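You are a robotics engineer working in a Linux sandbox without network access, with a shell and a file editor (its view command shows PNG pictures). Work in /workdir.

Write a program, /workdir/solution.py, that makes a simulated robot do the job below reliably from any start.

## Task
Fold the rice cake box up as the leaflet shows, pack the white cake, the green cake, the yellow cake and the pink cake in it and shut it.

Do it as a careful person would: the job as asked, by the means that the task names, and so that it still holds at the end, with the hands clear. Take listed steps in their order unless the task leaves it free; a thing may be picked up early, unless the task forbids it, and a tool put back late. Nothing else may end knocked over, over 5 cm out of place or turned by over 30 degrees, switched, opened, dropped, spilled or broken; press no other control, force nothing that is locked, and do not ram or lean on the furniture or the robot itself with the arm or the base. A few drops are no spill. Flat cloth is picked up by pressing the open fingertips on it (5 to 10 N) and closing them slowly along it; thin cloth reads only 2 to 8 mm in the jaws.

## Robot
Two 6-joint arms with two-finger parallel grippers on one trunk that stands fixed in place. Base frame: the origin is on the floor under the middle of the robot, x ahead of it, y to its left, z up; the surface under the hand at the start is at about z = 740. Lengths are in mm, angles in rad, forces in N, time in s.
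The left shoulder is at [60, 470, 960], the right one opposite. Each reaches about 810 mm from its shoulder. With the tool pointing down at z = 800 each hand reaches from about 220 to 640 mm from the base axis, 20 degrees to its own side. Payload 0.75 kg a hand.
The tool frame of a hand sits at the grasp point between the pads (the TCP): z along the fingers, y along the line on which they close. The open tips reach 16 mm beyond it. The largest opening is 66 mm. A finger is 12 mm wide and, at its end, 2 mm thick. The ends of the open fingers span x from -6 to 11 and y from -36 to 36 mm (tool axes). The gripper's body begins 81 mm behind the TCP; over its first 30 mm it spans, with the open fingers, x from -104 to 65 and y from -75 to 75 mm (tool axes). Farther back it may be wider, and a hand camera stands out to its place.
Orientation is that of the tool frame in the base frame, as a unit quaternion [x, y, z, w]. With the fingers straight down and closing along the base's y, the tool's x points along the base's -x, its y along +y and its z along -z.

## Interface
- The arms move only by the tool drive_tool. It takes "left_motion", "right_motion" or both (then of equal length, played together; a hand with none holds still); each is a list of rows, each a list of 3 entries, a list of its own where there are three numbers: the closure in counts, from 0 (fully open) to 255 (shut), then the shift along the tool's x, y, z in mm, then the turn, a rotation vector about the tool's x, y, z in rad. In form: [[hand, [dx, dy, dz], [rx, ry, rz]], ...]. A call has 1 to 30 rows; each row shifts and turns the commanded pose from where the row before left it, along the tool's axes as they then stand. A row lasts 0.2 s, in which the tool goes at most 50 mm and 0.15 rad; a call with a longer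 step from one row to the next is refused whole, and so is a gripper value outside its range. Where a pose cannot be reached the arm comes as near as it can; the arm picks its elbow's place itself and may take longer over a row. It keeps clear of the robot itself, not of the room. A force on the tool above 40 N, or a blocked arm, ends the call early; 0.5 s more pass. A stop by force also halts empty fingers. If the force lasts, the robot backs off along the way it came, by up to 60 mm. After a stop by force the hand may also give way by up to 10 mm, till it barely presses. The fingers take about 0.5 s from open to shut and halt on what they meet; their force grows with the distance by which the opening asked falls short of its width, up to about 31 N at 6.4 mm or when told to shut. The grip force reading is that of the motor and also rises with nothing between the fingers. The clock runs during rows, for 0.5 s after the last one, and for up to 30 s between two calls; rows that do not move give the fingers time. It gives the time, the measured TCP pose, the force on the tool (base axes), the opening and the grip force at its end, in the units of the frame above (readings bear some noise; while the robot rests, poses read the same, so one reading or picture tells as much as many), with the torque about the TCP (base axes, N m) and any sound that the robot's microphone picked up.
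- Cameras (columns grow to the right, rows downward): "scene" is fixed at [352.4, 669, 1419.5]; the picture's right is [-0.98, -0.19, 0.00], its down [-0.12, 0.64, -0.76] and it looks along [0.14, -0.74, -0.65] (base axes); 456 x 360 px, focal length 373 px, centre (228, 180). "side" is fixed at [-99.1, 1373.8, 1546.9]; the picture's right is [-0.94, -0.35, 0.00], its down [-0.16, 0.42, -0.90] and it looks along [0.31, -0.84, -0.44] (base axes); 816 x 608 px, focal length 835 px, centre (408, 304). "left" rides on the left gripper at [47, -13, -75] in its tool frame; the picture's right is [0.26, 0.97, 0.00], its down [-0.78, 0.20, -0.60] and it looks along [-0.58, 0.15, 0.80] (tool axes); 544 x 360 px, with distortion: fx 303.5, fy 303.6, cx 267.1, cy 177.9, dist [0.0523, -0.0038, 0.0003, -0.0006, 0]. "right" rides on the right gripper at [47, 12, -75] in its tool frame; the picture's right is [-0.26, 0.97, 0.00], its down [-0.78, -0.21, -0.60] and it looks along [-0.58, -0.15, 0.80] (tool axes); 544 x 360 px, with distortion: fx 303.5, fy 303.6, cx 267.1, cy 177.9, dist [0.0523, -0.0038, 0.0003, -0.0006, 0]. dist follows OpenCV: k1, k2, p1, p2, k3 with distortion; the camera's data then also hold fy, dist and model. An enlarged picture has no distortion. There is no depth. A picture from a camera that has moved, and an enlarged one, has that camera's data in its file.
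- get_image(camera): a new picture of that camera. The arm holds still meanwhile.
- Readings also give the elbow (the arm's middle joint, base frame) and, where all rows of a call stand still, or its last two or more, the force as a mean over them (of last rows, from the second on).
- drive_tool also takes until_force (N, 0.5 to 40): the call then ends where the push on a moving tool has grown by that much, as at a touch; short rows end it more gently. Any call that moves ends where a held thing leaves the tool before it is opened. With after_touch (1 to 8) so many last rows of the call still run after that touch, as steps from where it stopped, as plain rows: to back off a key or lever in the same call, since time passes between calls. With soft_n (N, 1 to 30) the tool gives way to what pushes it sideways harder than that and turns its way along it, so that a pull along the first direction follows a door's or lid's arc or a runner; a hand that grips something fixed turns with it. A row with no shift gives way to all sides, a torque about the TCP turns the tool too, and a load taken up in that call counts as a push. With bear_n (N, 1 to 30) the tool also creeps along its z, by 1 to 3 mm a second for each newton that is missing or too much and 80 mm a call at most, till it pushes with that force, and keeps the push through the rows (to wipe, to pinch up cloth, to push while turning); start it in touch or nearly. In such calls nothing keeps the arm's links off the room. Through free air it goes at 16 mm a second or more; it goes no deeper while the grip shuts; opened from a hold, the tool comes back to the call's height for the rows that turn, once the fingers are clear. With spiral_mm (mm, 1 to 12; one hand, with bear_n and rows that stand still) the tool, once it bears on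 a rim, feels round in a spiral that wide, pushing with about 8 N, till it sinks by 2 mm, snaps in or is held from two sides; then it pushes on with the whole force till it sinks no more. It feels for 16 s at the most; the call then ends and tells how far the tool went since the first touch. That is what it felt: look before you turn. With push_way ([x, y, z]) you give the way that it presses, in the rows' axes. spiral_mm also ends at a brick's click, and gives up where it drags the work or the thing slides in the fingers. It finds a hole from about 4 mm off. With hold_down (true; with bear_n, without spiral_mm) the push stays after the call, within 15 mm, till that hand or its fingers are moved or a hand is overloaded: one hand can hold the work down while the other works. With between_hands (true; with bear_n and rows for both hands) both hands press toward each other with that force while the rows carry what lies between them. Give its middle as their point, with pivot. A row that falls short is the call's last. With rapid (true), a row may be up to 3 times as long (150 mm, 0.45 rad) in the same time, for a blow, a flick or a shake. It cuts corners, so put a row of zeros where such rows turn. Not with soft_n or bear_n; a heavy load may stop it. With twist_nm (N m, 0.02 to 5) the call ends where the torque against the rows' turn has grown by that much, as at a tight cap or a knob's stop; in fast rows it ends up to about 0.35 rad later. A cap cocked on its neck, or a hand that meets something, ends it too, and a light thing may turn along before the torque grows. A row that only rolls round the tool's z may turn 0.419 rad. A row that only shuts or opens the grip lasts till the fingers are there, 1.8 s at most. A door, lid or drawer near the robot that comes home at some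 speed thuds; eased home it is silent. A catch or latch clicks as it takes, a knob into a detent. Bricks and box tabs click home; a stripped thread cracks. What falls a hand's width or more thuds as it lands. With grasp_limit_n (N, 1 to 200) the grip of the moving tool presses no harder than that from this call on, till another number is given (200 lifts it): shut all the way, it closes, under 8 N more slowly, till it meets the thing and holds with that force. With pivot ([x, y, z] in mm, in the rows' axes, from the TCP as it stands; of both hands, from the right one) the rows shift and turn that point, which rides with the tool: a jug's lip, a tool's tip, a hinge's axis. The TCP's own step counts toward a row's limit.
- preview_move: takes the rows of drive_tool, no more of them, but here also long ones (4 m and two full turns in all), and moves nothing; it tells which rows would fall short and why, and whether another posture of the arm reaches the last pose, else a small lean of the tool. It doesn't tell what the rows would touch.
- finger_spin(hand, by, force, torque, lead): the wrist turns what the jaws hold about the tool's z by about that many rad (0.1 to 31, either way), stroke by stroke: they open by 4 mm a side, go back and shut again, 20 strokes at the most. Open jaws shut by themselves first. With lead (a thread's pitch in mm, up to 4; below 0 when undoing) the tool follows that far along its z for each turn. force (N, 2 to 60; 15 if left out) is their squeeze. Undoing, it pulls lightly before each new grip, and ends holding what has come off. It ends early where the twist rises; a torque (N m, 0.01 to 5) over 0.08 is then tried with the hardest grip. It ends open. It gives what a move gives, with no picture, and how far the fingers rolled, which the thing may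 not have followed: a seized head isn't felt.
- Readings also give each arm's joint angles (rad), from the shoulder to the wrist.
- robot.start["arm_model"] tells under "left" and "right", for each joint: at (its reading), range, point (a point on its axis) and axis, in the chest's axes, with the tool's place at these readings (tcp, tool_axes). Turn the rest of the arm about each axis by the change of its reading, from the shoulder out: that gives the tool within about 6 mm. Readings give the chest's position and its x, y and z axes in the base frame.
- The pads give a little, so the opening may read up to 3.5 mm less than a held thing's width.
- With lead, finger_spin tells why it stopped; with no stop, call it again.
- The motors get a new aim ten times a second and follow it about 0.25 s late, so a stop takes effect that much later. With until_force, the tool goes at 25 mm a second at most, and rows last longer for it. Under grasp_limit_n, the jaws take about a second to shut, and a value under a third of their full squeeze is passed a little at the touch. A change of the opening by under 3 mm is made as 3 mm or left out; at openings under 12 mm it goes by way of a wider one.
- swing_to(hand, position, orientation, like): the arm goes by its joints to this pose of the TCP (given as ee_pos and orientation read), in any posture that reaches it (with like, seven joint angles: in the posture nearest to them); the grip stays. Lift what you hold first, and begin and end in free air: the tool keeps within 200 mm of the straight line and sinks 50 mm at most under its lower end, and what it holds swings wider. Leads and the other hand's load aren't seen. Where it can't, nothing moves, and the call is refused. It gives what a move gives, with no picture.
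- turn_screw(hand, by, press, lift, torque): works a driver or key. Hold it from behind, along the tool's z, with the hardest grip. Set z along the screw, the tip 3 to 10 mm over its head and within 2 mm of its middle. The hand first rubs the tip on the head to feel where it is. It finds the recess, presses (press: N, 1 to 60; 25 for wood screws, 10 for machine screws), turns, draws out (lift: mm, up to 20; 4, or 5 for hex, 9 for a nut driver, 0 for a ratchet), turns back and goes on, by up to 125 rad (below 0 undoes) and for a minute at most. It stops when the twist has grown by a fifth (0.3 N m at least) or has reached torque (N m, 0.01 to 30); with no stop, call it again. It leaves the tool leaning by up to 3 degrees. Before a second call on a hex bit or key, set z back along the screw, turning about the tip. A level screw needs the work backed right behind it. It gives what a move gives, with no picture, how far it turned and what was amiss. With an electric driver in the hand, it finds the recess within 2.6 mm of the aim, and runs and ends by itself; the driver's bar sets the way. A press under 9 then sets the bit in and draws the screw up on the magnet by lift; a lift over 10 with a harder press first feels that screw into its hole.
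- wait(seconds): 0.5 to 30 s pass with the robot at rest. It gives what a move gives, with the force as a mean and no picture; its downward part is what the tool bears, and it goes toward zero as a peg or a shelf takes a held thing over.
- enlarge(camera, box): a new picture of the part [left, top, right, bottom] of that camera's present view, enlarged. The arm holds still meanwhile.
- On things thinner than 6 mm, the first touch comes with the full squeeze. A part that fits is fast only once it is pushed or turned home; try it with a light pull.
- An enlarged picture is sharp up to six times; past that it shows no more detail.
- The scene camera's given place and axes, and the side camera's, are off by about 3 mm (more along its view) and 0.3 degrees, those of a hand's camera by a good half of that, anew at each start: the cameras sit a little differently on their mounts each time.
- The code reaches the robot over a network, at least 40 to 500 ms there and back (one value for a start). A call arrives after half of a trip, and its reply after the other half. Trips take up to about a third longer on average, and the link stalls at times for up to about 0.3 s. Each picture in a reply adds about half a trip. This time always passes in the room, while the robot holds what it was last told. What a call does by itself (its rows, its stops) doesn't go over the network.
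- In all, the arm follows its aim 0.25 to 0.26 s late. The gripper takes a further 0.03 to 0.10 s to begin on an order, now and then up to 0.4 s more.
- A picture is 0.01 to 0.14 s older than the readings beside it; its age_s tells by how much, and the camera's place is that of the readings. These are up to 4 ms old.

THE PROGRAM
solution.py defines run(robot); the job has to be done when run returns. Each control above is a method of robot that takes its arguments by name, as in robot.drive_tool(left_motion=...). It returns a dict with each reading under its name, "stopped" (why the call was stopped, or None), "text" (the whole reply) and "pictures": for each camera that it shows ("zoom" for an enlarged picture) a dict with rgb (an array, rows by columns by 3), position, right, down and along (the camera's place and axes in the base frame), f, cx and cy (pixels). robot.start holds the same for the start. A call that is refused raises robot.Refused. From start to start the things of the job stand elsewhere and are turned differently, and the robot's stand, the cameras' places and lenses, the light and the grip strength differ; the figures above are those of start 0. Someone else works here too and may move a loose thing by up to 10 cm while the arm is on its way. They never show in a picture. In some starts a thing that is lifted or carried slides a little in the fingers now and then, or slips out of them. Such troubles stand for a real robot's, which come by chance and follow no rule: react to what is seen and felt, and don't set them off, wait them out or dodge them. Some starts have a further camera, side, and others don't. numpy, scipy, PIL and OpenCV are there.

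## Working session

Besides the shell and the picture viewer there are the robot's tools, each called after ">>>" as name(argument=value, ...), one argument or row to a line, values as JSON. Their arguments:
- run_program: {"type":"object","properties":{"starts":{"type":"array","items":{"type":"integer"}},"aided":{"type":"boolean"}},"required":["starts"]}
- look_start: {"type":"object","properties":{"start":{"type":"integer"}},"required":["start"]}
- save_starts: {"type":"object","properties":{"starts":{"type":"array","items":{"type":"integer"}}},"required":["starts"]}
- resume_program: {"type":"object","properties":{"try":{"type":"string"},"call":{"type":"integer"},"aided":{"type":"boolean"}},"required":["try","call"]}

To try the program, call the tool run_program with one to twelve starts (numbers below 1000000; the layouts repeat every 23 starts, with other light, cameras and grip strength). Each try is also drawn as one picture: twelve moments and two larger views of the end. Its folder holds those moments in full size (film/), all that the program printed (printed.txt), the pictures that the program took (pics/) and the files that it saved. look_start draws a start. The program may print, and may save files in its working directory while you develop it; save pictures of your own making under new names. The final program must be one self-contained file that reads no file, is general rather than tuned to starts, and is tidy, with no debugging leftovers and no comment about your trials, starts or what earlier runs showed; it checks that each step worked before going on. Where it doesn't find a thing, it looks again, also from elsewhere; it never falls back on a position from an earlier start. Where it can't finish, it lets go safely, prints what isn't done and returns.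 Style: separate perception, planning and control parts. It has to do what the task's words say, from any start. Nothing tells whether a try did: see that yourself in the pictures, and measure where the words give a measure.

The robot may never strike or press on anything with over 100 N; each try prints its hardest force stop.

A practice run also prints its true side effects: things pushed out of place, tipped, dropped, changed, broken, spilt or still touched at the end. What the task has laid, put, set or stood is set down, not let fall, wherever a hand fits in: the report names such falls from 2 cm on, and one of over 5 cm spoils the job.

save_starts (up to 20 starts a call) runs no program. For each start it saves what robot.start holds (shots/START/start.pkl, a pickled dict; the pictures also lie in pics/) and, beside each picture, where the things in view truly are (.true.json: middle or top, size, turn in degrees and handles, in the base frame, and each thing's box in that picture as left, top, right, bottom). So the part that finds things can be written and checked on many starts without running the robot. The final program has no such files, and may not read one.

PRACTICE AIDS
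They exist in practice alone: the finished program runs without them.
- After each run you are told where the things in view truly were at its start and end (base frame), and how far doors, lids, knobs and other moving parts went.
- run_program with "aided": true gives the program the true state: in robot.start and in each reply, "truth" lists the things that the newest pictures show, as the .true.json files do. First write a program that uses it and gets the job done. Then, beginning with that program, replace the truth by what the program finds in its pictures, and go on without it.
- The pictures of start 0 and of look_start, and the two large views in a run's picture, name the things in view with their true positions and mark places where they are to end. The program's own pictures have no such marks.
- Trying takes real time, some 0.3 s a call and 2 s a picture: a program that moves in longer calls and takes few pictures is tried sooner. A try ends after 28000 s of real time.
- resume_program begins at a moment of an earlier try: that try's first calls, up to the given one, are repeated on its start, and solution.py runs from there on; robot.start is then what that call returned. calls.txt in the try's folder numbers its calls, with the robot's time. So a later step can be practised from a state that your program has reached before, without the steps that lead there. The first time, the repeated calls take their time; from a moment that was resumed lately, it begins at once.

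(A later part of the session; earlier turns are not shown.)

```bash
cd /workdir; cat src/p5_job.py
```

```text
# ======================================================================================
# The job
# ======================================================================================

class Workplace:
    """Both hands and all cameras at the table: looking, getting to the work, and making room for it."""

    LOOKOUTS = {"left": vec(290, 430, TABLE + 330), "right": vec(290, -260, TABLE + 330)}

    def __init__(self, robot):
        self.link = Link(robot)
        chest = np.array(robot.start["chest position"])
        self.tracker = Tracker({name: Arm(robot.start["arm_model"][name], chest) for name in HANDS})
        self.eyes, self.room = Eyes(self.link, self.tracker), Room()
        self.planner = Planner(self.tracker, self.room)
        self.hands = {name: Hand(name, self.link, self.tracker) for name in HANDS}
        self.agenda = []

    @property
    def angles(self):
        return self.tracker.angles

    def travel(self, hand, aim, T=np.eye(4), posture=Posture(1, 1), laden=False):
        """Takes the hand through free air to an aim in the frame T."""
        hand.frame, hand.flip = T, posture.flip
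        goal = hand.readings(aim, posture.bend)
        if goal[4] * hand.servo.q[4] < 0:
            self.pass_to(hand, self.aloft(hand, hand.servo.q), aim.gap, laden)
            hand.swing(self.aloft(hand, goal))
        self.pass_to(hand, goal, aim.gap, laden)

    def aloft(self, hand, q):
        """The same posture with the shoulder raised till the hand is well above the box."""
        q = q.copy()
        while self.tracker.tool(hand.name, q)[2, 3] < TABLE + 225:
            q[1] -= 0.03
        return q

    def pass_to(self, hand, q, gap, laden):
        """A free move to these joint readings. Where the arm falls short on the way, it goes on from there."""
        for _ in range(3):
            aims = [hand.in_work(tool, gap) for tool in self.planner.passage(hand.name, hand.servo.q, q, laden)]
            with suppress(OutOfReach):
                return hand.go(*aims, step=45, spin=0.14, ramp=10, learn=0.6, laden=laden)

    def view(self, hand, eye, target):
        """Points the hand's camera from eye at target, unless it does so already."""
        aim, tool = viewpoint(self.eyes.mounts[hand.name], eye, target), hand.tool
        if np.linalg.norm(tool[:3, 3] - tool_of(aim)[:3, 3]) > 35 or np.linalg.norm(rotvec_of(aim.R.T @ tool[:3, :3])) > 0.25:
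            self.travel(hand, aim)

    def park(self, *names, spot=None):
        """Takes these hands out of the way, to where they watch the box or this spot on it."""
        target = edge_points(self.tracker.frames).mean(axis=0) if spot is None else apply(self.tracker.box, spot)
        for name in names:
            self.view(self.hands[name], self.LOOKOUTS[name], target)

    def look(self, guesses=({},), cameras=HANDS):
        """Finds the box without moving the hands; tells whether that worked."""
        self.tracker.loosen(4, 1.5)
        pictures = self.eyes.pictures(cameras)
        if self.eyes.track(pictures, guesses):
            return True
        pictures += self.eyes.pictures([name for name in (*HANDS, *self.eyes.fixed) if name not in cameras], 450)
        place = place_of(self.tracker.box)
        return self.eyes.search(pictures, place, 140, place[2] + np.arange(-60, 61, 4), guesses)

    def see(self, guesses=({},), cameras=HANDS):
        """Finds the box, from elsewhere if need be."""
        if self.look(guesses, cameras):
            return
        for shift in (vec(0, 0, 0), vec(110, 0, 30)):
            for name, hand in self.hands.items():
                self.view(hand, self.LOOKOUTS[name] + shift, apply(self.tracker.box, 50 * U))
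            if self.look(guesses):
                return
        raise Failure("the box cannot be found")

    def reach_for(self, plan, names):
        """Brings these hands to the start of the plan and looks; tells whether the box is as planned."""
        self.park(*[name for name in HANDS if name not in names])
        for name in names:
            self.travel(self.hands[name], plan.way.keys[name][0], self.tracker.box, plan.postures[name])
        self.see(cameras=HANDS if len(names) == 1 else (*HANDS, "scene"))
        for name in names:
            hand, start = self.hands[name], plan.way.keys[name][0]
            hand.frame = self.tracker.box
            if np.linalg.norm(hand.aim.tip - start.tip) > 18 or np.linalg.norm(rotvec_of(start.R.T @ hand.aim.R)) > 0.15:
                return False
        return True

    def approach(self, task, names=None):
        """Gets to the start of a task; gives the plan, fitted to the panels as they were last seen."""
        for _ in range(4):
            plan = self.make_room(task)
            if self.reach_for(plan, names or list(plan.way.keys)):
                return plan._replace(way=task(self.angles)[plan.index])
        raise Failure("the box does not stay in its place")

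    def make_room(self, task):
        """Moves the box if the task cannot be done where it is; gives the plan for the task."""
        for needed, fineness in ((Planner.ENOUGH, 1), (4.5, 2.5), (3, 1), (1.5, 2.5), (0, 2.5)):
            ways = task(self.angles)
            plan = self.planner.choose(ways, self.tracker.box)
            if min(plan.margin, *self.planner.leeway(self.tracker.box[None])) >= needed:
                return plan
            route = self.planner.route([ways] + [later(TYPICAL) for later in self.agenda], fineness)
            while len(route) > 1:
                route = self.slide(route)
        plan = self.planner.choose(task(self.angles), self.tracker.box)
        if plan.margin < -5:
            raise Failure("there is no place within reach to work on the box")
        return plan

    def moves(self, route):
        return inverse(self.tracker.box) @ on_table(*route[1:].T)

    def slide(self, route):
        """Moves the box along as much of the route as one grip allows; gives the rest of the route."""
        for count in range(len(route), 1, -1):
            plan = self.planner.choose(Slide.ways(self.moves(route[:count]), self.angles), self.tracker.box)
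            if plan.margin > (6 if count > 2 else -5):
                break
        else:
            return []
        name, = plan.way.keys
        if not self.reach_for(plan, [name]):
            return []
        hand, way = self.hands[name], Slide(name, plan.way.wall, self.angles, self.moves(route[:count]))
        path = [aim._replace(gap=0.0 if way.wall else OPEN) for aim in way.keys[name][2:-1]]
        if way.wall:
            hand.pinch(way.way_in)
            hold = inverse(hand.tool) @ self.tracker.box
            hand.go(*path[1:], step=15, spin=0.08, hold=1)
        else:
            hand.go(way.way_in[1], learn=0.8)
            hand.go(path[0], step=4)
            hold = inverse(hand.tool) @ self.tracker.box
            hand.drag(path)
        self.tracker.assume_place(place_of(hand.tool @ hold), 6, 4)
        hand.go(hand.in_work(hand.tool, hand.servo.gap))
        hand.release(distance=80 - hand.aim.tip[2])
        self.see()
        astray = np.abs(place_of(inverse(on_table(*route[count - 1])) @ self.tracker.box)) > (20, 20, 10)
        return [] if astray.any() else route[count - 1:]

    def free_hands(self):
        """After a stop: opens the hands and draws them back."""
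        for hand in self.hands.values():
            if hand.tool[2, 3] < TABLE + 220:
                with suppress(Stopped):
                    hand.release(min(OPEN, hand.gap + 14), 20)
                    hand.go(shifted(backed(hand.aim, 25), 35 * UP))


class Job(Workplace):
    """The steps of the job. Each does its work again until the cameras show it done."""

    def __init__(self, robot):
        super().__init__(robot)
        self.cakes, self.packed, self.stops = {}, {}, 0

    def steps(self):
        """What is to be done, each with its method and the task that needs room."""
        def panel(name, **rests):
            return f"raising the {name}", partial(self.raise_panel, name, **rests), partial(Straddle.ways, name)

        def start(spot, enough):
            return f"prying up the {spot}", partial(self.start_panel, spot, enough), partial(Straddle.ways, spot)

        def ear(name, wanted):
            return f"folding in the {name}", partial(self.fold_ear, name, wanted), partial(EarRoll.ways, name)

        return [
            ("finding the blank", self.survey, None),
            *[step for side in HANDS for step in (start(f"{side} back ear", 12), start(f"{side} back ear's root", 6),
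                                                  panel(f"{side} side", wanted=81, enough=72, fold=160))],
            *[ear(f"{side} {end} ear", wanted) for end, wanted in (("front", 77), ("back", 86)) for side in HANDS],
            ("raising the front wall", self.curl_front, FrontCurl.ways),
            ("locking the inner wall", self.lock_front, FrontTuck.ways),
            ("lifting the lid off the table", partial(self.crease_back, 66, 7), TipBack.ways),
            *[panel(f"{side} wing", wanted=86, enough=82, fold=169) for side in HANDS],
            panel("flap", wanted=60, enough=52, fold=135),
            ("creasing the back wall", partial(self.crease_back, 97, 20), TipBack.ways),
            *[(f"packing the {name} cake", partial(self.pack, name), partial(self.placings, name, slot))
              for name, slot in zip(CAKES, SLOTS)],
            ("shutting the lid", self.shut, Closing.ways),
        ]

    def carry_out(self, step):
        """Does a step, and starts it over once if it fails; gives what went wrong in the end, or None."""
        for _ in range(2):
            try:
                return step()
            except (Failure, Stopped) as trouble:
                reason = str(trouble)
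                self.free_hands()
        return reason

    def persist(self, attempt, done, tries, guesses=lambda: ({},)):
        """Makes attempts until done() holds; tells whether it does in the end."""
        self.stops = 0
        for count in range(tries):
            if done():
                return True
            try:
                attempt(count)
            except Stopped:
                self.stops += 1
                self.free_hands()
                self.tracker.loosen(10, 5)
                self.see(guesses())
        return done()

    # ---- finding things ----------------------------------------------------------------

    def survey(self):
        """Finds the blank, the arms' errors, the cakes and the obstacles."""
        eyes, everywhere = self.eyes, (vec(400, 100), 270, np.arange(-180, 180, 5))
        pictures = list(eyes.fixed.values())
        if not eyes.search(pictures, *everywhere):
            for name, hand in self.hands.items():
                self.view(hand, self.LOOKOUTS[name], vec(400, 100, TABLE))
            if not eyes.search([eyes.picture(name) for name in (*HANDS, *eyes.fixed)], *everywhere):
                raise Failure("the blank cannot be found")
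        self.park(*HANDS)
        for name, hand in self.hands.items():
            for aim in [None] + self.planner.tour(name, eyes.mounts[name], hand.servo.q, 4):
                if aim:
                    with suppress(Stopped):
                        self.travel(hand, aim)
                views = eyes.pictures([name, "scene"])
                pictures.append(views[0])
                if not eyes.track(views):
                    self.see()
            self.park(name)
        pictures += self.survey_cakes(pictures)
        self.room.carve(eyes.views(pictures), self.tracker.frames, list(self.cakes.values()))

    def survey_cakes(self, pictures):
        """Notes where the cakes are; gives the further pictures that this took."""
        def on_board(x, y):
            return TABLE + BOARD_THICKNESS

        finds = [self.eyes.find_cake(name, pictures, vec(430, 0), 450, on_board) for name in ("yellow", "green")]
        centre = np.mean([cake[:2] for cake in finds if cake] or [(430, -200)], axis=0)
        closer = [self.view_from_above(centre, turned) for turned in (-35, 35)]
        finds = {name: self.eyes.find_cake(name, closer, centre, 200, on_board) for name in CAKES}
        self.cakes = {name: cake for name, cake in finds.items() if cake}
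        return closer

    def view_from_above(self, place, turned=0.0):
        """A picture of this place by the right hand's camera."""
        aim = self.planner.view_from_above("right", self.eyes.mounts["right"], vec(*place[:2], TABLE), turned)
        self.travel(self.hands["right"], aim)
        return self.eyes.picture("right")

    def in_box_frame(self, x, y):
        return apply(inverse(self.tracker.box), (x, y, TABLE))[:2]

    def inside(self, x, y):
        return np.all(np.abs(self.in_box_frame(x, y)) < (75, 80))

    def floor_at(self, x, y):
        return TABLE + (CARD if self.inside(x, y) else BOARD_THICKNESS if self.room.raised(x, y) else 0)

    def find_cake(self, name):
        """Looks for the cake where it was last seen, then farther and from elsewhere."""
        last = vec(*self.cakes[name][:2]) if name in self.cakes else vec(430, -150)
        cake = self.eyes.find_cake(name, [self.view_from_above(last)], last, 140, self.floor_at)
        for place in (last, self.tracker.box[:2, 3], vec(400, -250)):
            if cake is None:
                pictures = [self.view_from_above(place, 30), *map(self.eyes.picture, ("left", *self.eyes.fixed))]
                cake = self.eyes.find_cake(name, pictures, place, 330, self.floor_at)
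        if cake is None:
            raise Failure(f"the {name} cake cannot be found")
        self.cakes[name] = cake

    # ---- folding -----------------------------------------------------------------------

    def rests(self, name, *rests):
        """Guesses at a panel's angle; a side that has been folded far may have bent its ears."""
        ears = {ear: (min(self.angles[ear], 0), 14) for ear in HINGES if PANELS[ear].parent == name}
        return [{name: (rest, 7), **(ears if rest > 60 else {})} for rest in rests]

    def stroke(self, spot, fold=0.0):
        """Pries the panel up at this spot if it lies on the table, else folds it as far as that."""
        way = self.approach(partial(Straddle.ways, spot)).way
        stroke = Stroke(self.hands[next(iter(way.keys))], way, 4.0 * self.stops)
        stroke.seat()
        rest = max(way.angle, spring_back(stroke.fold(fold) if fold and not way.flat else stroke.pry()))
        stroke.leave()
        self.tracker.loosen(8, 3)
        halfway = [(rest + way.angle) / 2] if rest > way.angle + 25 else []
        self.see(self.rests(way.crease.panel, rest, *halfway, way.angle))

    def start_panel(self, spot, enough):
        name = CREASES[spot].panel
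        self.persist(lambda count: self.stroke(spot), lambda: self.angles[name] >= enough, 4,
                     lambda: self.rests(name, self.angles[name], 20))

    def raise_panel(self, name, wanted, enough, fold):
        """Folds a side, a wing or the flap beyond upright till it rests at the wanted angle."""
        def attempt(count):
            self.stroke(name, fold)

        def guesses():
            return self.rests(name, self.angles[name], 25, 50, 75)

        self.persist(attempt, lambda: self.angles[name] >= enough, 9, guesses)
        self.persist(attempt, lambda: not enough <= self.angles[name] < wanted, 2, guesses)
        if self.angles[name] < enough:
            raise Failure(f"the {name} does not stay up")

    def roll_ear(self, name):
        way = self.approach(partial(EarRoll.ways, name)).way
        hand = self.hands[next(iter(way.keys))]
        hand.pinch([way.aim(way.angle, 36.0, 28), way.aim(way.angle, 36.0)])
        hand.go(*map(way.rolling, np.linspace(way.angle, way.FOLD, 22)[1:]), spin=0.149, hold=1)
        hand.go(*map(way.rolling, np.linspace(way.FOLD, 92, 9)[1:]), spin=0.149)
        hand.release(30.0, 48)
        self.tracker.loosen(15, 8)
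        self.see([{name: (angle, 8)} for angle in (84, 55, way.angle)])

    def fold_ear(self, name, wanted):
        """Rolls an ear in till it rests at the wanted angle. A back ear that stands out would jam the back wall."""
        def guesses():
            return [{name: (angle, 10)} for angle in (self.angles[name], 25, 55, 80)]

        self.persist(lambda count: self.roll_ear(name), lambda: self.angles[name] >= wanted, 4, guesses)
        if self.angles[name] < 70:
            raise Failure(f"the {name} does not stay in")

    def work_on_front(self, task, work, guesses):
        """Holds the box in the left hand while the right does its work."""
        left, right = self.hands.values()
        plan, wall = self.approach(task, ["left"]), self.angles["left side"]
        left.pinch(plan.way.way_in)
        left.go(plan.way.hold(0))
        self.tracker.assume_angle("left side", 90, 2)
        self.travel(right, plan.way.keys["right"][0], left.frame, plan.postures["right"])
        self.look(cameras=("right", "scene"))
        right.frame = self.tracker.box
        work(plan.way)
        left.release()
        self.tracker.assume_angle("left side", max(wall, 84), 4)
        self.park(*HANDS, spot=vec(-90, 0, 30))
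        self.see(guesses(), (*HANDS, *self.eyes.fixed))

    @staticmethod
    def front_rests(*names):
        """Guesses at the front panels' angles. Once they are home, they hold the sides and front ears square."""
        def guess(spread, *angles):
            return {hinge: (angle, spread) for hinge, angle in zip(("front", "top", "inner"), angles)}

        square = {hinge: (89.5, 1) for hinge in HINGES if hinge.endswith(("side", "front ear"))}
        rests = {"flat": guess(5, 3, 0, 0), "raised": guess(5, 47, 3, 2), "curled": guess(6, 48, 42, 4),
                 "loose": guess(9, 54, 55, 33), "home": {**guess(3, 90, 80, 99), **square}}
        return [rests[name] for name in names]

    def curl_front(self):
        """Rolls the front wall up, and the panels on it over, till the inner wall stays upright or beyond."""
        left, right = self.hands.values()

        def curl(way):
            left.go(way.hold(way.tilt), spin=0.05, hold=1)
            right.go(*way.hooking, step=10, learn=0.5)
            left.go(way.hold(0), way.bracing(), spin=0.04, hold=1)
            right.go(*way.curling, step=9)
            right.go(*way.leaving, step=20)

        guesses = partial(self.front_rests, "curled", "raised", "flat")
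        if not self.persist(lambda count: self.work_on_front(FrontCurl.ways, curl, guesses),
                            lambda: front_edge(self.angles)[0] > -130, 4, guesses):
            raise Failure("the front wall does not stay up")

    def lock_front(self):
        """Tucks the inner wall in over the ears, and clicks its tabs into their slots."""
        right, clicks = self.hands["right"], self.link.clicks

        def tuck(way):
            right.go(*way.entering[:2], learn=0.8)
            right.go(*way.entering[2:], step=10)
            right.go(*[way.tucking(*stage) for stage in ((195, 17, 3), (210, 12, 6), (220, 8, 6))], step=5, hold=1)
            right.go(*[way.tucking(*stage) for stage in ((230, 4, 5), (240, 0, 5), (248, 0, 4))], step=4, hold=1)
            right.ask(0.0)
            right.go(way.clamp(0, 2), hold=1, grasp_limit_n=FULL_SQUEEZE)
            for lean, press in ((-3, 6), (-5, 9), (-7, 10), (-7, 14)):
                with suppress(OutOfReach):
                    right.go(way.clamp(8), spin=0.05, hold=1)
                    right.go(way.clamp(lean, press), spin=0.05, hold=1)
                if clicked():
                    break
            right.release(40.0, 70)

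        def clicked():
            return self.link.clicks >= clicks + 2

        def guesses():
            return self.front_rests("home") if clicked() else self.front_rests("home", "loose", "curled", "raised")

        def attempt(count):
            self.curl_front()
            self.work_on_front(FrontTuck.ways, tuck, guesses)

        self.persist(attempt, lambda: clicked() and front_is_up(self.angles), 5, guesses)
        if not front_is_up(self.angles):
            raise Failure("the inner wall does not click in")
        self.tracker.make_fast(*self.front_rests("home"))

    def crease_back(self, tip, enough):
        """Tips the box back by this angle or more, till the back wall rests at an angle that is enough."""
        def guesses():
            return [{"back": (back, 6), "lid": (1, 3)} for back in (1.5 * enough, 0.3 * enough, 2.4 * enough)]

        def attempt(count):
            for side in HANDS * (count > 0):
                self.roll_ear(f"{side} back ear")
            way = self.approach(TipBack.ways).way
            hand, angles = self.hands[next(iter(way.keys))], np.linspace(0, min(tip + 8 * count, 97), 15)
            hand.pinch(way.way_in)
            hand.go(*[way.aim(angle, np.interp(angle, (25, 70), (1, 4))) for angle in angles[1:]], hold=2)
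            hand.go(*[way.aim(angle, angle / 25) for angle in angles[-2::-1]], spin=0.149, hold=1)
            hand.release()
            self.tracker.loosen(8, 3)
            self.park(hand.name)
            self.see(guesses(), (*HANDS, *self.eyes.fixed))

        if not self.persist(attempt, lambda: self.angles["back"] >= enough, 4, guesses):
            raise Failure("the back wall does not take a crease")

    # ---- packing -----------------------------------------------------------------------

    def pack(self, name):
        def attempt(count):
            self.park("left")
            self.see()
            self.find_cake(name)
            if self.note_packed(name, 12 + 3 * count):
                return
            picks = self.picks(name)
            if not picks:
                if not self.note_packed(name, np.inf):
                    raise Failure(f"the {name} cake is out of reach")
                return
            slot = free_slot(list(self.packed.values()))
            way = self.make_room(partial(Place.ways, slot, picks)).way
            self.park(*[hand for hand in HANDS if hand != way.pick.hand])
            if self.pick_up(name, way.pick, trusting=count >= 2):
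                try:
                    self.set_down(name, way)
                finally:
                    self.put_back(name, way.pick)
                self.note_packed(name, 12)

        if not self.persist(attempt, lambda: name in self.packed, 7):
            raise Failure(f"the {name} cake does not get into the box")
        self.room.measure(self.loose_cakes())

    def loose_cakes(self, but=None):
        return [cake for name, cake in self.cakes.items() if name != but and name not in self.packed]

    def note_packed(self, name, astray):
        """Counts the cake as packed if it lies in the box, no farther than this from an empty slot."""
        place = self.in_box_frame(*self.cakes[name][:2])
        slot, taken = nearest_slot(place), map(nearest_slot, self.packed.values())
        near = np.abs(place - SLOTS[slot]).max() < astray and (slot not in taken or np.isinf(astray))
        if near and self.inside(*self.cakes[name][:2]):
            self.packed[name] = place
        return name in self.packed

    def placings(self, name, slot, angles):
        """The ways to set the cake into the slot, as far as can be told in advance."""
        picks = self.picks(name) if name in self.cakes else []
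        return Place.ways(slot, picks or [Pick("right", 0, 13)], angles)

    def picks(self, name):
        """The good ways to take the cake, one for each hand and each lean of it."""
        others = [Cake(*apply(self.tracker.box, (*place, 0))[:2], 0, TABLE, 1) for place in self.packed.values()]
        self.room.measure(self.loose_cakes(but=name) + others, face_points(self.tracker.frames))
        plans = [self.planner.choose([Pick(hand, yaw, pitch) for yaw in (0, 90, 180, 270)], self.cakes[name].frame)
                 for hand in HANDS for pitch in Pick.PITCHES]
        self.room.measure(self.loose_cakes())
        needed = np.clip(max(plan.margin for plan in plans) - 2, -7, Planner.ENOUGH)
        return [plan.way for plan in plans if plan.margin >= needed]

    def pick_up(self, name, way, trusting):
        """Takes the cake after a close look at it; tells whether the hand has got it.

        Glare can spoil the close look. If trusting, the look taken just before it will then do.
        """
        hand, cake = self.hands[way.hand], self.cakes[name]
        over, grip, lifted = way.keys[way.hand]
        self.travel(hand, over, cake.frame)
        seen = self.eyes.find_cake(name, [self.eyes.picture(way.hand)], cake, 40, self.floor_at)
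        seen = seen or (cake if trusting else None)
        if seen is None or np.hypot(seen.x - cake.x, seen.y - cake.y) > 20:
            return False
        self.cakes[name] = seen._replace(yaw=cake.yaw + (seen.yaw - cake.yaw + 45) % 90 - 45)
        hand.frame = self.cakes[name].frame
        hand.go(backed(grip, 32), learn=0.8)
        hand.go(grip, step=12, learn=0.6)
        if not hand.closes_on(CAKE_SIZE[0]):
            hand.release(OPEN, 70)
            return False
        hand.go(lifted._replace(gap=0.0), step=20, laden=True)
        return True

    def set_down(self, name, way):
        """Sets the held cake into its slot, if that is still within reach."""
        hand = self.hands[way.pick.hand]
        for _ in range(3):
            self.travel(hand, way.aim(66), self.tracker.box, laden=True)
            if not self.look() or self.planner.choose([way], self.tracker.box).margin < -5:
                return
            hand.frame = self.tracker.box
            if np.linalg.norm(hand.aim.tip - way.aim(66).tip) < 12:
                hand.go(way.aim(52), way.aim(40), step=15, learn=0.8, laden=True)
                hand.go(way.aim(12), step=10, learn=0.6, laden=True)
                hand.lay_down(way.aim(1))
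                self.look()
                slot = apply(self.tracker.box, (*way.slot, 0))
                seen = self.eyes.find_cake(name, self.eyes.pictures(HANDS), slot, 40, self.floor_at)
                self.cakes[name] = seen or self.cakes[name]
                return

    def put_back(self, name, way):
        """Sets the cake down where it was taken from, if the hand still holds it."""
        hand = self.hands[way.hand]
        _, grip, lifted = (aim._replace(gap=0.0) for aim in way.keys[way.hand])
        if hand.servo.gap == 0 and hand.closes_on(CAKE_SIZE[0]):
            self.travel(hand, lifted, self.cakes[name].frame, laden=True)
            hand.lay_down(grip)

    # ---- shutting ----------------------------------------------------------------------

    def shut(self):
        def attempt(count):
            way = self.approach(Closing.ways).way
            try:
                if not flap_is_in(self.angles):
                    self.fold_lid(way)
                    self.tuck_flap(way)
                self.press_lid(way)
            except Stopped:
                self.free_hands()
            self.tracker.loosen(10, 5)
            self.park(*HANDS)
            self.see(guesses(), (*HANDS, "scene"))

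        def guesses():
            return self.lid_rests((88, 93, 88), (86, 79, 89), (72, 62, 70), (52, 47, 60), (50, 20, 66), (30, 4, 66))

        def done():
            return flap_is_in(self.angles) and self.angles["back"] + self.angles["lid"] > 173

        if not self.persist(attempt, done, 5, guesses):
            raise Failure("the lid does not stay shut")

    @staticmethod
    def lid_rests(*stages):
        return [{"back": (back, 2 + (90 - back) / 4), "lid": (lid, 2 + (90 - back) / 4), "flap": (flap, 2 + (90 - back) / 4)}
                for back, lid, flap in stages]

    def fold_lid(self, way):
        left, right = self.hands.values()
        drive({left: way.behind[1:], right: way.stopping[1:2]}, learn=0.8, grasp_limit_n=FULL_SQUEEZE)
        right.go(way.stopping[2], step=10, learn=0.5)
        left.go(*way.raising, step=16)
        left.go(*way.folding, way.backing(1), step=8, hold=1)
        if self.look([{"back": (90, 2), "lid": (lid, 5), "flap": (self.angles["flap"], 5)} for lid in (60, 50)],
                     (*HANDS, "scene")):
            left.frame = right.frame = self.tracker.box
        if self.angles["back"] + self.angles["lid"] < 138:
            raise Stopped("the lid jams")

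    def tuck_flap(self, way):
        """The flap is springy, so the left hand pushes against the right all the while."""
        left, right = self.hands.values()
        *near, touch = way.at_flap(self.angles)
        right.go(*near, step=20, learn=0.6)
        right.go(touch, step=6)
        drive({left: [way.backing(push) for push in (1.5, 2.5, 3, 3)], right: way.tucking}, step=5, hold=1)
        drive({left: [way.backing(push) for push in (2, 1, 1)], right: way.freeing}, step=5)

    def press_lid(self, way):
        left, right = self.hands.values()
        if right.aim.tip[0] < -100:
            right.go(way.pressing[0], learn=0.6)
        right.go(*way.pressing[1:], step=6, hold=2)
        left.go(*way.away, step=15)
        right.go(right.aim._replace(load=pressing(4)), hold=2)
        right.release(OPEN, 100)


def run(robot):
    job = Job(robot)
    steps = job.steps()
    for number, (_, step, _) in enumerate(steps):
        job.agenda = [task for _, _, task in steps[number:] if task]
        trouble = job.carry_out(step)
        if trouble is not None:
            print(f"Given up: {trouble}. Not done: {', '.join(what for what, _, _ in steps[number:])}.")
            return
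    print("The box is folded, packed and shut.")
```

```bash
cd /workdir; cat src/p4_control.py
```

```text
# ======================================================================================
# Control
# ======================================================================================

STIFFNESS = vec(43, 265, 227, 10, 37, 10) * 1000
FRICTION = vec(5, 11, 10, 4, 3, 6) / 1000
FULL_SQUEEZE, FIRM, SHOULDER = 200, 11.0, 1
Servo = namedtuple("Servo", "q lead command gap load")


class Stopped(Exception):
    """A move that ended early."""


class OutOfReach(Stopped):
    """A move that the arm could not follow all the way."""


class Link:
    """The robot's controls and its latest readings."""

    def __init__(self, robot):
        self.robot, self.reading, self.clicks = robot, robot.start, 0

    def call(self, name, **arguments):
        try:
            reply = getattr(self.robot, name)(**arguments)
        except self.robot.Refused as refusal:
            raise Stopped(refusal) from refusal
        if "left_ee_pos" in reply:
            self.reading = reply
        self.clicks += sum(line.count("click") for line in reply["text"].splitlines() if line.startswith("heard"))
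        return reply

    def joints(self, hand):
        return np.array(self.reading[hand + "_joint angles"])[JOINTS]

    def pose(self, hand):
        return frame(Rotation.from_quat(self.reading[hand + "_orientation"]).as_matrix(), self.reading[hand + "_ee_pos"])


def capped(v, length):
    return v * min(1, length / (np.linalg.norm(v) + 1e-9))


def between(a, b, share):
    R = a.R @ rotation(rotvec_of(a.R.T @ b.R) * share)
    return Aim(a.tip + (b.tip - a.tip) * share, R, a.gap + (b.gap - a.gap) * share, a.load + (b.load - a.load) * share)


class Hand:
    """One arm. Its aims are given in the frame of its work and hold for where the tool truly is.

    The joints are soft, so the command leads the aim by the joints' friction, their sag, and as
    much as they yield under the load that the aim asks for. In a firm press the shoulder's friction
    is not led, as that would make the press swing.
    """

    def __init__(self, name, link, tracker):
        self.name, self.link, self.tracker, self.arm = name, link, tracker, tracker.arms[name]
        self.frame, self.flip, self.sag = np.eye(4), 1, np.zeros(6)
        self.servo = self.at_rest(OPEN)

    def at_rest(self, gap):
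        """The servo after a stop, when the measured pose has become the commanded one."""
        return Servo(self.link.joints(self.name), np.zeros(6), self.link.pose(self.name), gap, np.zeros(6))

    @property
    def gap(self):
        return self.link.reading[self.name + "_finger_gap"]

    @property
    def squeeze(self):
        return self.link.reading[self.name + "_grip_force"]

    @property
    def force(self):
        return np.array(self.link.reading[self.name + "_wrist_force"])

    @property
    def tool(self):
        return self.tracker.tool(self.name, self.link.joints(self.name))

    def in_work(self, tool, gap, load=np.zeros(6)):
        return carried(Aim(apply(tool, TIP), flipped(tool[:3, :3], self.flip), gap, load), inverse(self.frame))

    @property
    def aim(self):
        return self.in_work(self.tracker.tool(self.name, self.servo.q), self.servo.gap, self.servo.load)

    def readings(self, aim, bend=None):
        tool = self.frame @ tool_of(aim, self.flip)
        return self.tracker.readings(self.name, tool, bend or (1 if self.servo.q[4] >= 0 else -1))

    def rows_for(self, a, b, step, spin, ramp):
        """How many rows it takes from one aim to the next."""
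        joints = np.abs(self.readings(b) - self.readings(a)).max()
        return int(np.ceil(max(np.linalg.norm(b.tip - a.tip) / step, np.linalg.norm(rotvec_of(a.R.T @ b.R)) / spin,
                               np.linalg.norm((b.load - a.load)[:3]) / ramp, min(8, joints / 0.22), 1) - 1e-3))

    def row(self, servo, aim, steady):
        """The row that takes the servo on to this aim, and the servo after it."""
        q, load = self.readings(aim), carried(aim, self.frame).load
        lead = servo.lead if steady else np.clip(servo.lead + 3 * (q - servo.q), -FRICTION, FRICTION)
        if -load[2] > FIRM:
            lead = lead * (np.arange(6) != SHOULDER)
        tool, points, directions = self.arm.chain(q + self.tracker.state[Tracker.OFFSET[self.name]])
        torque = np.cross(directions, apply(tool, TIP) - points) @ load[:3] + directions @ load[3:]
        move = inverse(servo.command) @ self.arm.forward(q + lead - self.sag + torque / STIFFNESS)
        shift, spin = capped(move[:3, 3], 49.5), capped(rotvec_of(move[:3, :3]), 0.149)
        closure = int(round(np.clip(255 * (1 - aim.gap / OPEN), 0, 255)))
        return ([closure, shift.tolist(), spin.tolist()],
                Servo(q, lead, servo.command @ frame(rotation(spin), shift), aim.gap, load))

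    def go(self, *aims, **options):
        drive({self: aims}, **options)

    def ask(self, gap):
        """Makes the next move ask for this opening from its first row on."""
        self.servo = self.servo._replace(gap=gap)

    def grip(self, gap, rows=3, **options):
        self.ask(gap)
        self.go(self.aim, hold=rows - 1, **options)

    def closes_on(self, width):
        """Shuts the fingers gently; tells whether something this wide is between them."""
        self.grip(0.0, 8, grasp_limit_n=3)
        return abs(self.gap - width) < 6

    def pinch(self, way_in):
        """Comes down round a standing panel and takes it."""
        self.go(way_in[-2], learn=0.8)
        self.go(way_in[-1], step=15, learn=0.6)
        self.grip(0.0, grasp_limit_n=FULL_SQUEEZE)

    def release(self, gap=40.0, distance=60.0):
        """Stops pressing, lets go, and draws the fingers back along themselves."""
        self.servo = self.servo._replace(load=np.zeros(6))
        self.grip(max(gap, self.servo.gap), 2)
        self.go(backed(self.aim, distance), learn=0.6, grasp_limit_n=FULL_SQUEEZE)

    def lay_down(self, aim):
        """Lowers what the hand holds to this aim, lets go of it, and draws the fingers back along themselves."""
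        self.go(aim, step=5, laden=True)
        self.grip(self.gap + 7)
        self.go(backed(self.aim, 20), backed(self.aim, 85), step=15, learn=0.6)

    def drag(self, path):
        """Bears on the card under the fingertips and takes it along the path."""
        pulls = 3.5 * unit(np.diff([aim.tip for aim in path], axis=0))
        self.go(*path[:1] * 7, *[aim._replace(load=np.r_[pull, 0, 0, 0]) for aim, pull in zip(path[1:], pulls)],
                step=21, ramp=8, hold=1, bear_n=8)
        self.servo = self.at_rest(self.servo.gap)

    def swing(self, q):
        tool = self.arm.forward(q)
        self.link.call("swing_to", hand=self.name, position=tool[:3, 3].tolist(), like=np.insert(q, 2, 0).tolist(),
                       orientation=Rotation.from_matrix(tool[:3, :3]).as_quat().tolist())
        self.servo = self.at_rest(self.servo.gap)


def subdivide(paths, step, spin, ramp):
    """The paths in rows of equal count, no row going or turning or pressing on by more than is given."""
    rows, last = {hand: [] for hand in paths}, {hand: hand.aim for hand in paths}
    for aims in zip(*paths.values()):
        aims = dict(zip(paths, aims))
        count = max(hand.rows_for(last[hand], aim, step, spin, ramp) for hand, aim in aims.items())
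        for hand, aim in aims.items():
            rows[hand] += [between(last[hand], aim, (i + 1) / count) for i in range(count)]
        last = aims
    return rows


def drive(paths, step=30.0, spin=0.12, ramp=2.5, hold=0, learn=0.0, steady=False, laden=False, **options):
    """Takes one hand or both through their aims; raises Stopped where they are kept from it.

    learn is the share of the joints' final error that counts as sag from then on. The card leaving
    the fingers ends the move only if it is laden.
    """
    pending = {hand: aims + aims[-1:] * hold for hand, aims in subdivide(paths, step, spin, ramp).items()}
    link = next(iter(paths)).link
    while all(pending.values()):
        motions = {}
        for hand, aims in pending.items():
            rows = motions[hand.name + "_motion"] = []
            for aim in aims[:30]:
                row, hand.servo = hand.row(hand.servo, aim, steady)
                rows.append(row)
        reply = link.call("drive_tool", **motions, **options)
        done, stop = len(rows), reply["stopped"] or ("out of reach" if "out of reach" in reply["text"] else None)
        if stop:
            for hand in paths:
                hand.servo = hand.at_rest(hand.servo.gap if "held thing left" in stop else min(hand.gap, hand.servo.gap))
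            row = re.search(r"row (\d+)", stop)
            if laden or "held thing left" not in stop or not row:
                raise Stopped(stop) if reply["stopped"] else OutOfReach(stop)
            done = max(int(row.group(1)) - 1, 1)
        pending = {hand: aims[done:] for hand, aims in pending.items()}
    for hand in paths:
        hand.sag = np.clip(hand.sag + learn * (link.joints(hand.name) - hand.servo.q), -0.08, 0.08)


class Stroke:
    """Plays a Straddle. The squeeze is kept up by asking for a narrower opening at every push."""

    NARROWER = 3.3

    def __init__(self, hand, way, ease):
        self.hand, self.way, self.lean, self.ask = hand, way, way.level, OPEN
        self.wanted = self.press = max(16.0, (28.0 if way.angle < 45 else 23.0) - ease)

    def seat(self):
        hand, way = self.hand, self.way
        if way.hooked:
            span = way.span
            hand.go(shifted(way.hook(way.HOOK, OPEN, way.lift + 10), way.wide), learn=0.8)
            hand.go(shifted(way.hook(way.HOOK, OPEN, 5), way.wide), step=12, learn=0.8)
            hand.go(shifted(way.hook(way.HOOK, OPEN), way.wide / 2), way.hook(way.HOOK, span + 6), step=4, hold=1)
            hand.ask(span)
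            hand.go(*[way.hook(lean, span + more)._replace(gap=span) for lean, more in ((10, 4), (7, 1), (3, 0))],
                    step=4, grasp_limit_n=7)
        else:
            span = OPEN
            hand.go(way.over(way.lift + way.edge + 10), learn=0.8)
            hand.go(way.over(max(way.edge - 12, 8)), shifted(way.aim(way.level, span, span), 8 * UP), step=15, learn=0.8)
        hand.go(way.aim(way.level, span, span), way.aim(way.level, span, span, self.press), step=4, ramp=5)

    def push(self, lean, span, ask, squeeze, share=1.0, wait=1, **options):
        self.lean, self.ask = lean, ask
        self.hand.ask(ask)
        aim = self.way.aim(lean, span, ask, self.press, share)
        self.hand.go(*[self.hand.aim] * wait, aim, spin=0.149, ramp=12, grasp_limit_n=squeeze, **options)

    def follow(self, lean, span, squeeze):
        """A push on a panel that gives way freely: arm and fingers move in step."""
        self.lean, self.ask, start = lean, span, self.hand.aim
        aim = self.way.aim(lean, span, span, self.press)
        self.hand.go(*[between(start, aim, share) for share in (1 / 3, 2 / 3, 1)], ramp=12, grasp_limit_n=squeeze)

    def regulate(self, most):
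        change = np.clip(min(most, self.wanted) - self.hand.force[2], -6, 2)
        self.press = np.clip(self.press + change, FIRM + 1, self.wanted + 2)

    def pry(self):
        """Lifts the edge of a panel that lies on the table; gives the fold reached."""
        hand, span = self.hand, self.way.span
        self.ask = span - 5
        for count, lean in enumerate((-4, -3, -2.2, -1.5)):
            self.push(lean, span + 1, self.ask - self.NARROWER, 7, wait=0, hold=2 if count else 4, steady=True)
            if hand.gap < span + 1.5:
                break
        for count, lean in enumerate((12, 22, 30, 38)):
            self.regulate(np.interp(lean, (15, 36), (27, 22)))
            gap = hand.gap
            self.push(lean, gap - 0.7, self.ask - self.NARROWER, 7, wait=2 if count else 0)
            if hand.squeeze < 1.5 and hand.gap < gap - 3.5:
                return lean + 4.0
        return 50.0

    def fold(self, target):
        """Folds a raised panel over towards the standing finger; gives the fold reached."""
        hand, way = self.hand, self.way
        most = next((lean for lean in range(26, 38) if way.limit(lean) >= target + 6), 38)
        goal = way.gap_at(min(target, way.limit(most)), most)
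        self.push(way.level, way.span - (3 if way.angle > 40 else 0), way.span - 7, 7, wait=0, hold=3)
        first, stalls = hand.gap, 0
        for _ in range(14):
            gap = hand.gap
            slack, ask = gap - self.ask < 2.5, max(goal - 1.5, min(self.ask - self.NARROWER, gap - 10))
            self.regulate(20)
            lean, squeeze = min(most, self.lean + 9), 7 if gap > first - 16 else 13
            if slack:
                self.follow(lean, ask, squeeze)
            else:
                self.push(lean, gap - 2, ask, squeeze)
            stalls = stalls + 1 if self.lean >= most and gap - hand.gap < 1.5 else 0
            if self.lean >= most and (hand.gap < goal + 0.5 or stalls >= 2):
                break
        if way.depth > 36 and 115 < way.fold_at(hand.gap, self.lean) < target - 6:
            self.bear_down(target)
        return way.fold_at(hand.gap, self.lean)

    def bear_down(self, target):
        """Rolls the load from the standing finger over to the one that lies on the panel."""
        hand, way = self.hand, self.way
        for lean, share in zip(np.linspace(self.lean, 20, 4)[1:], (0.2, -0.5, -1.0)):
            self.push(lean, hand.gap - 1, max(way.gap_at(target, 20) - 2, hand.gap - 7), 13, share, hold=1)

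    def leave(self):
        """Lets the panel spring back while the standing finger still holds the box, then comes away."""
        hand, way = self.hand, self.way
        hand.ask(hand.gap)
        hand.go(way.aim(self.lean, OPEN, OPEN, min(self.press, 18)), step=6, ramp=12, grasp_limit_n=FULL_SQUEEZE)
        path = [shifted(way.aim(lean, OPEN, OPEN), 6 * UP) for lean in np.linspace(self.lean, 0, 6)]
        hand.go(*path, way.over(way.lift + way.crease.width + 24), spin=0.149, ramp=20)
```

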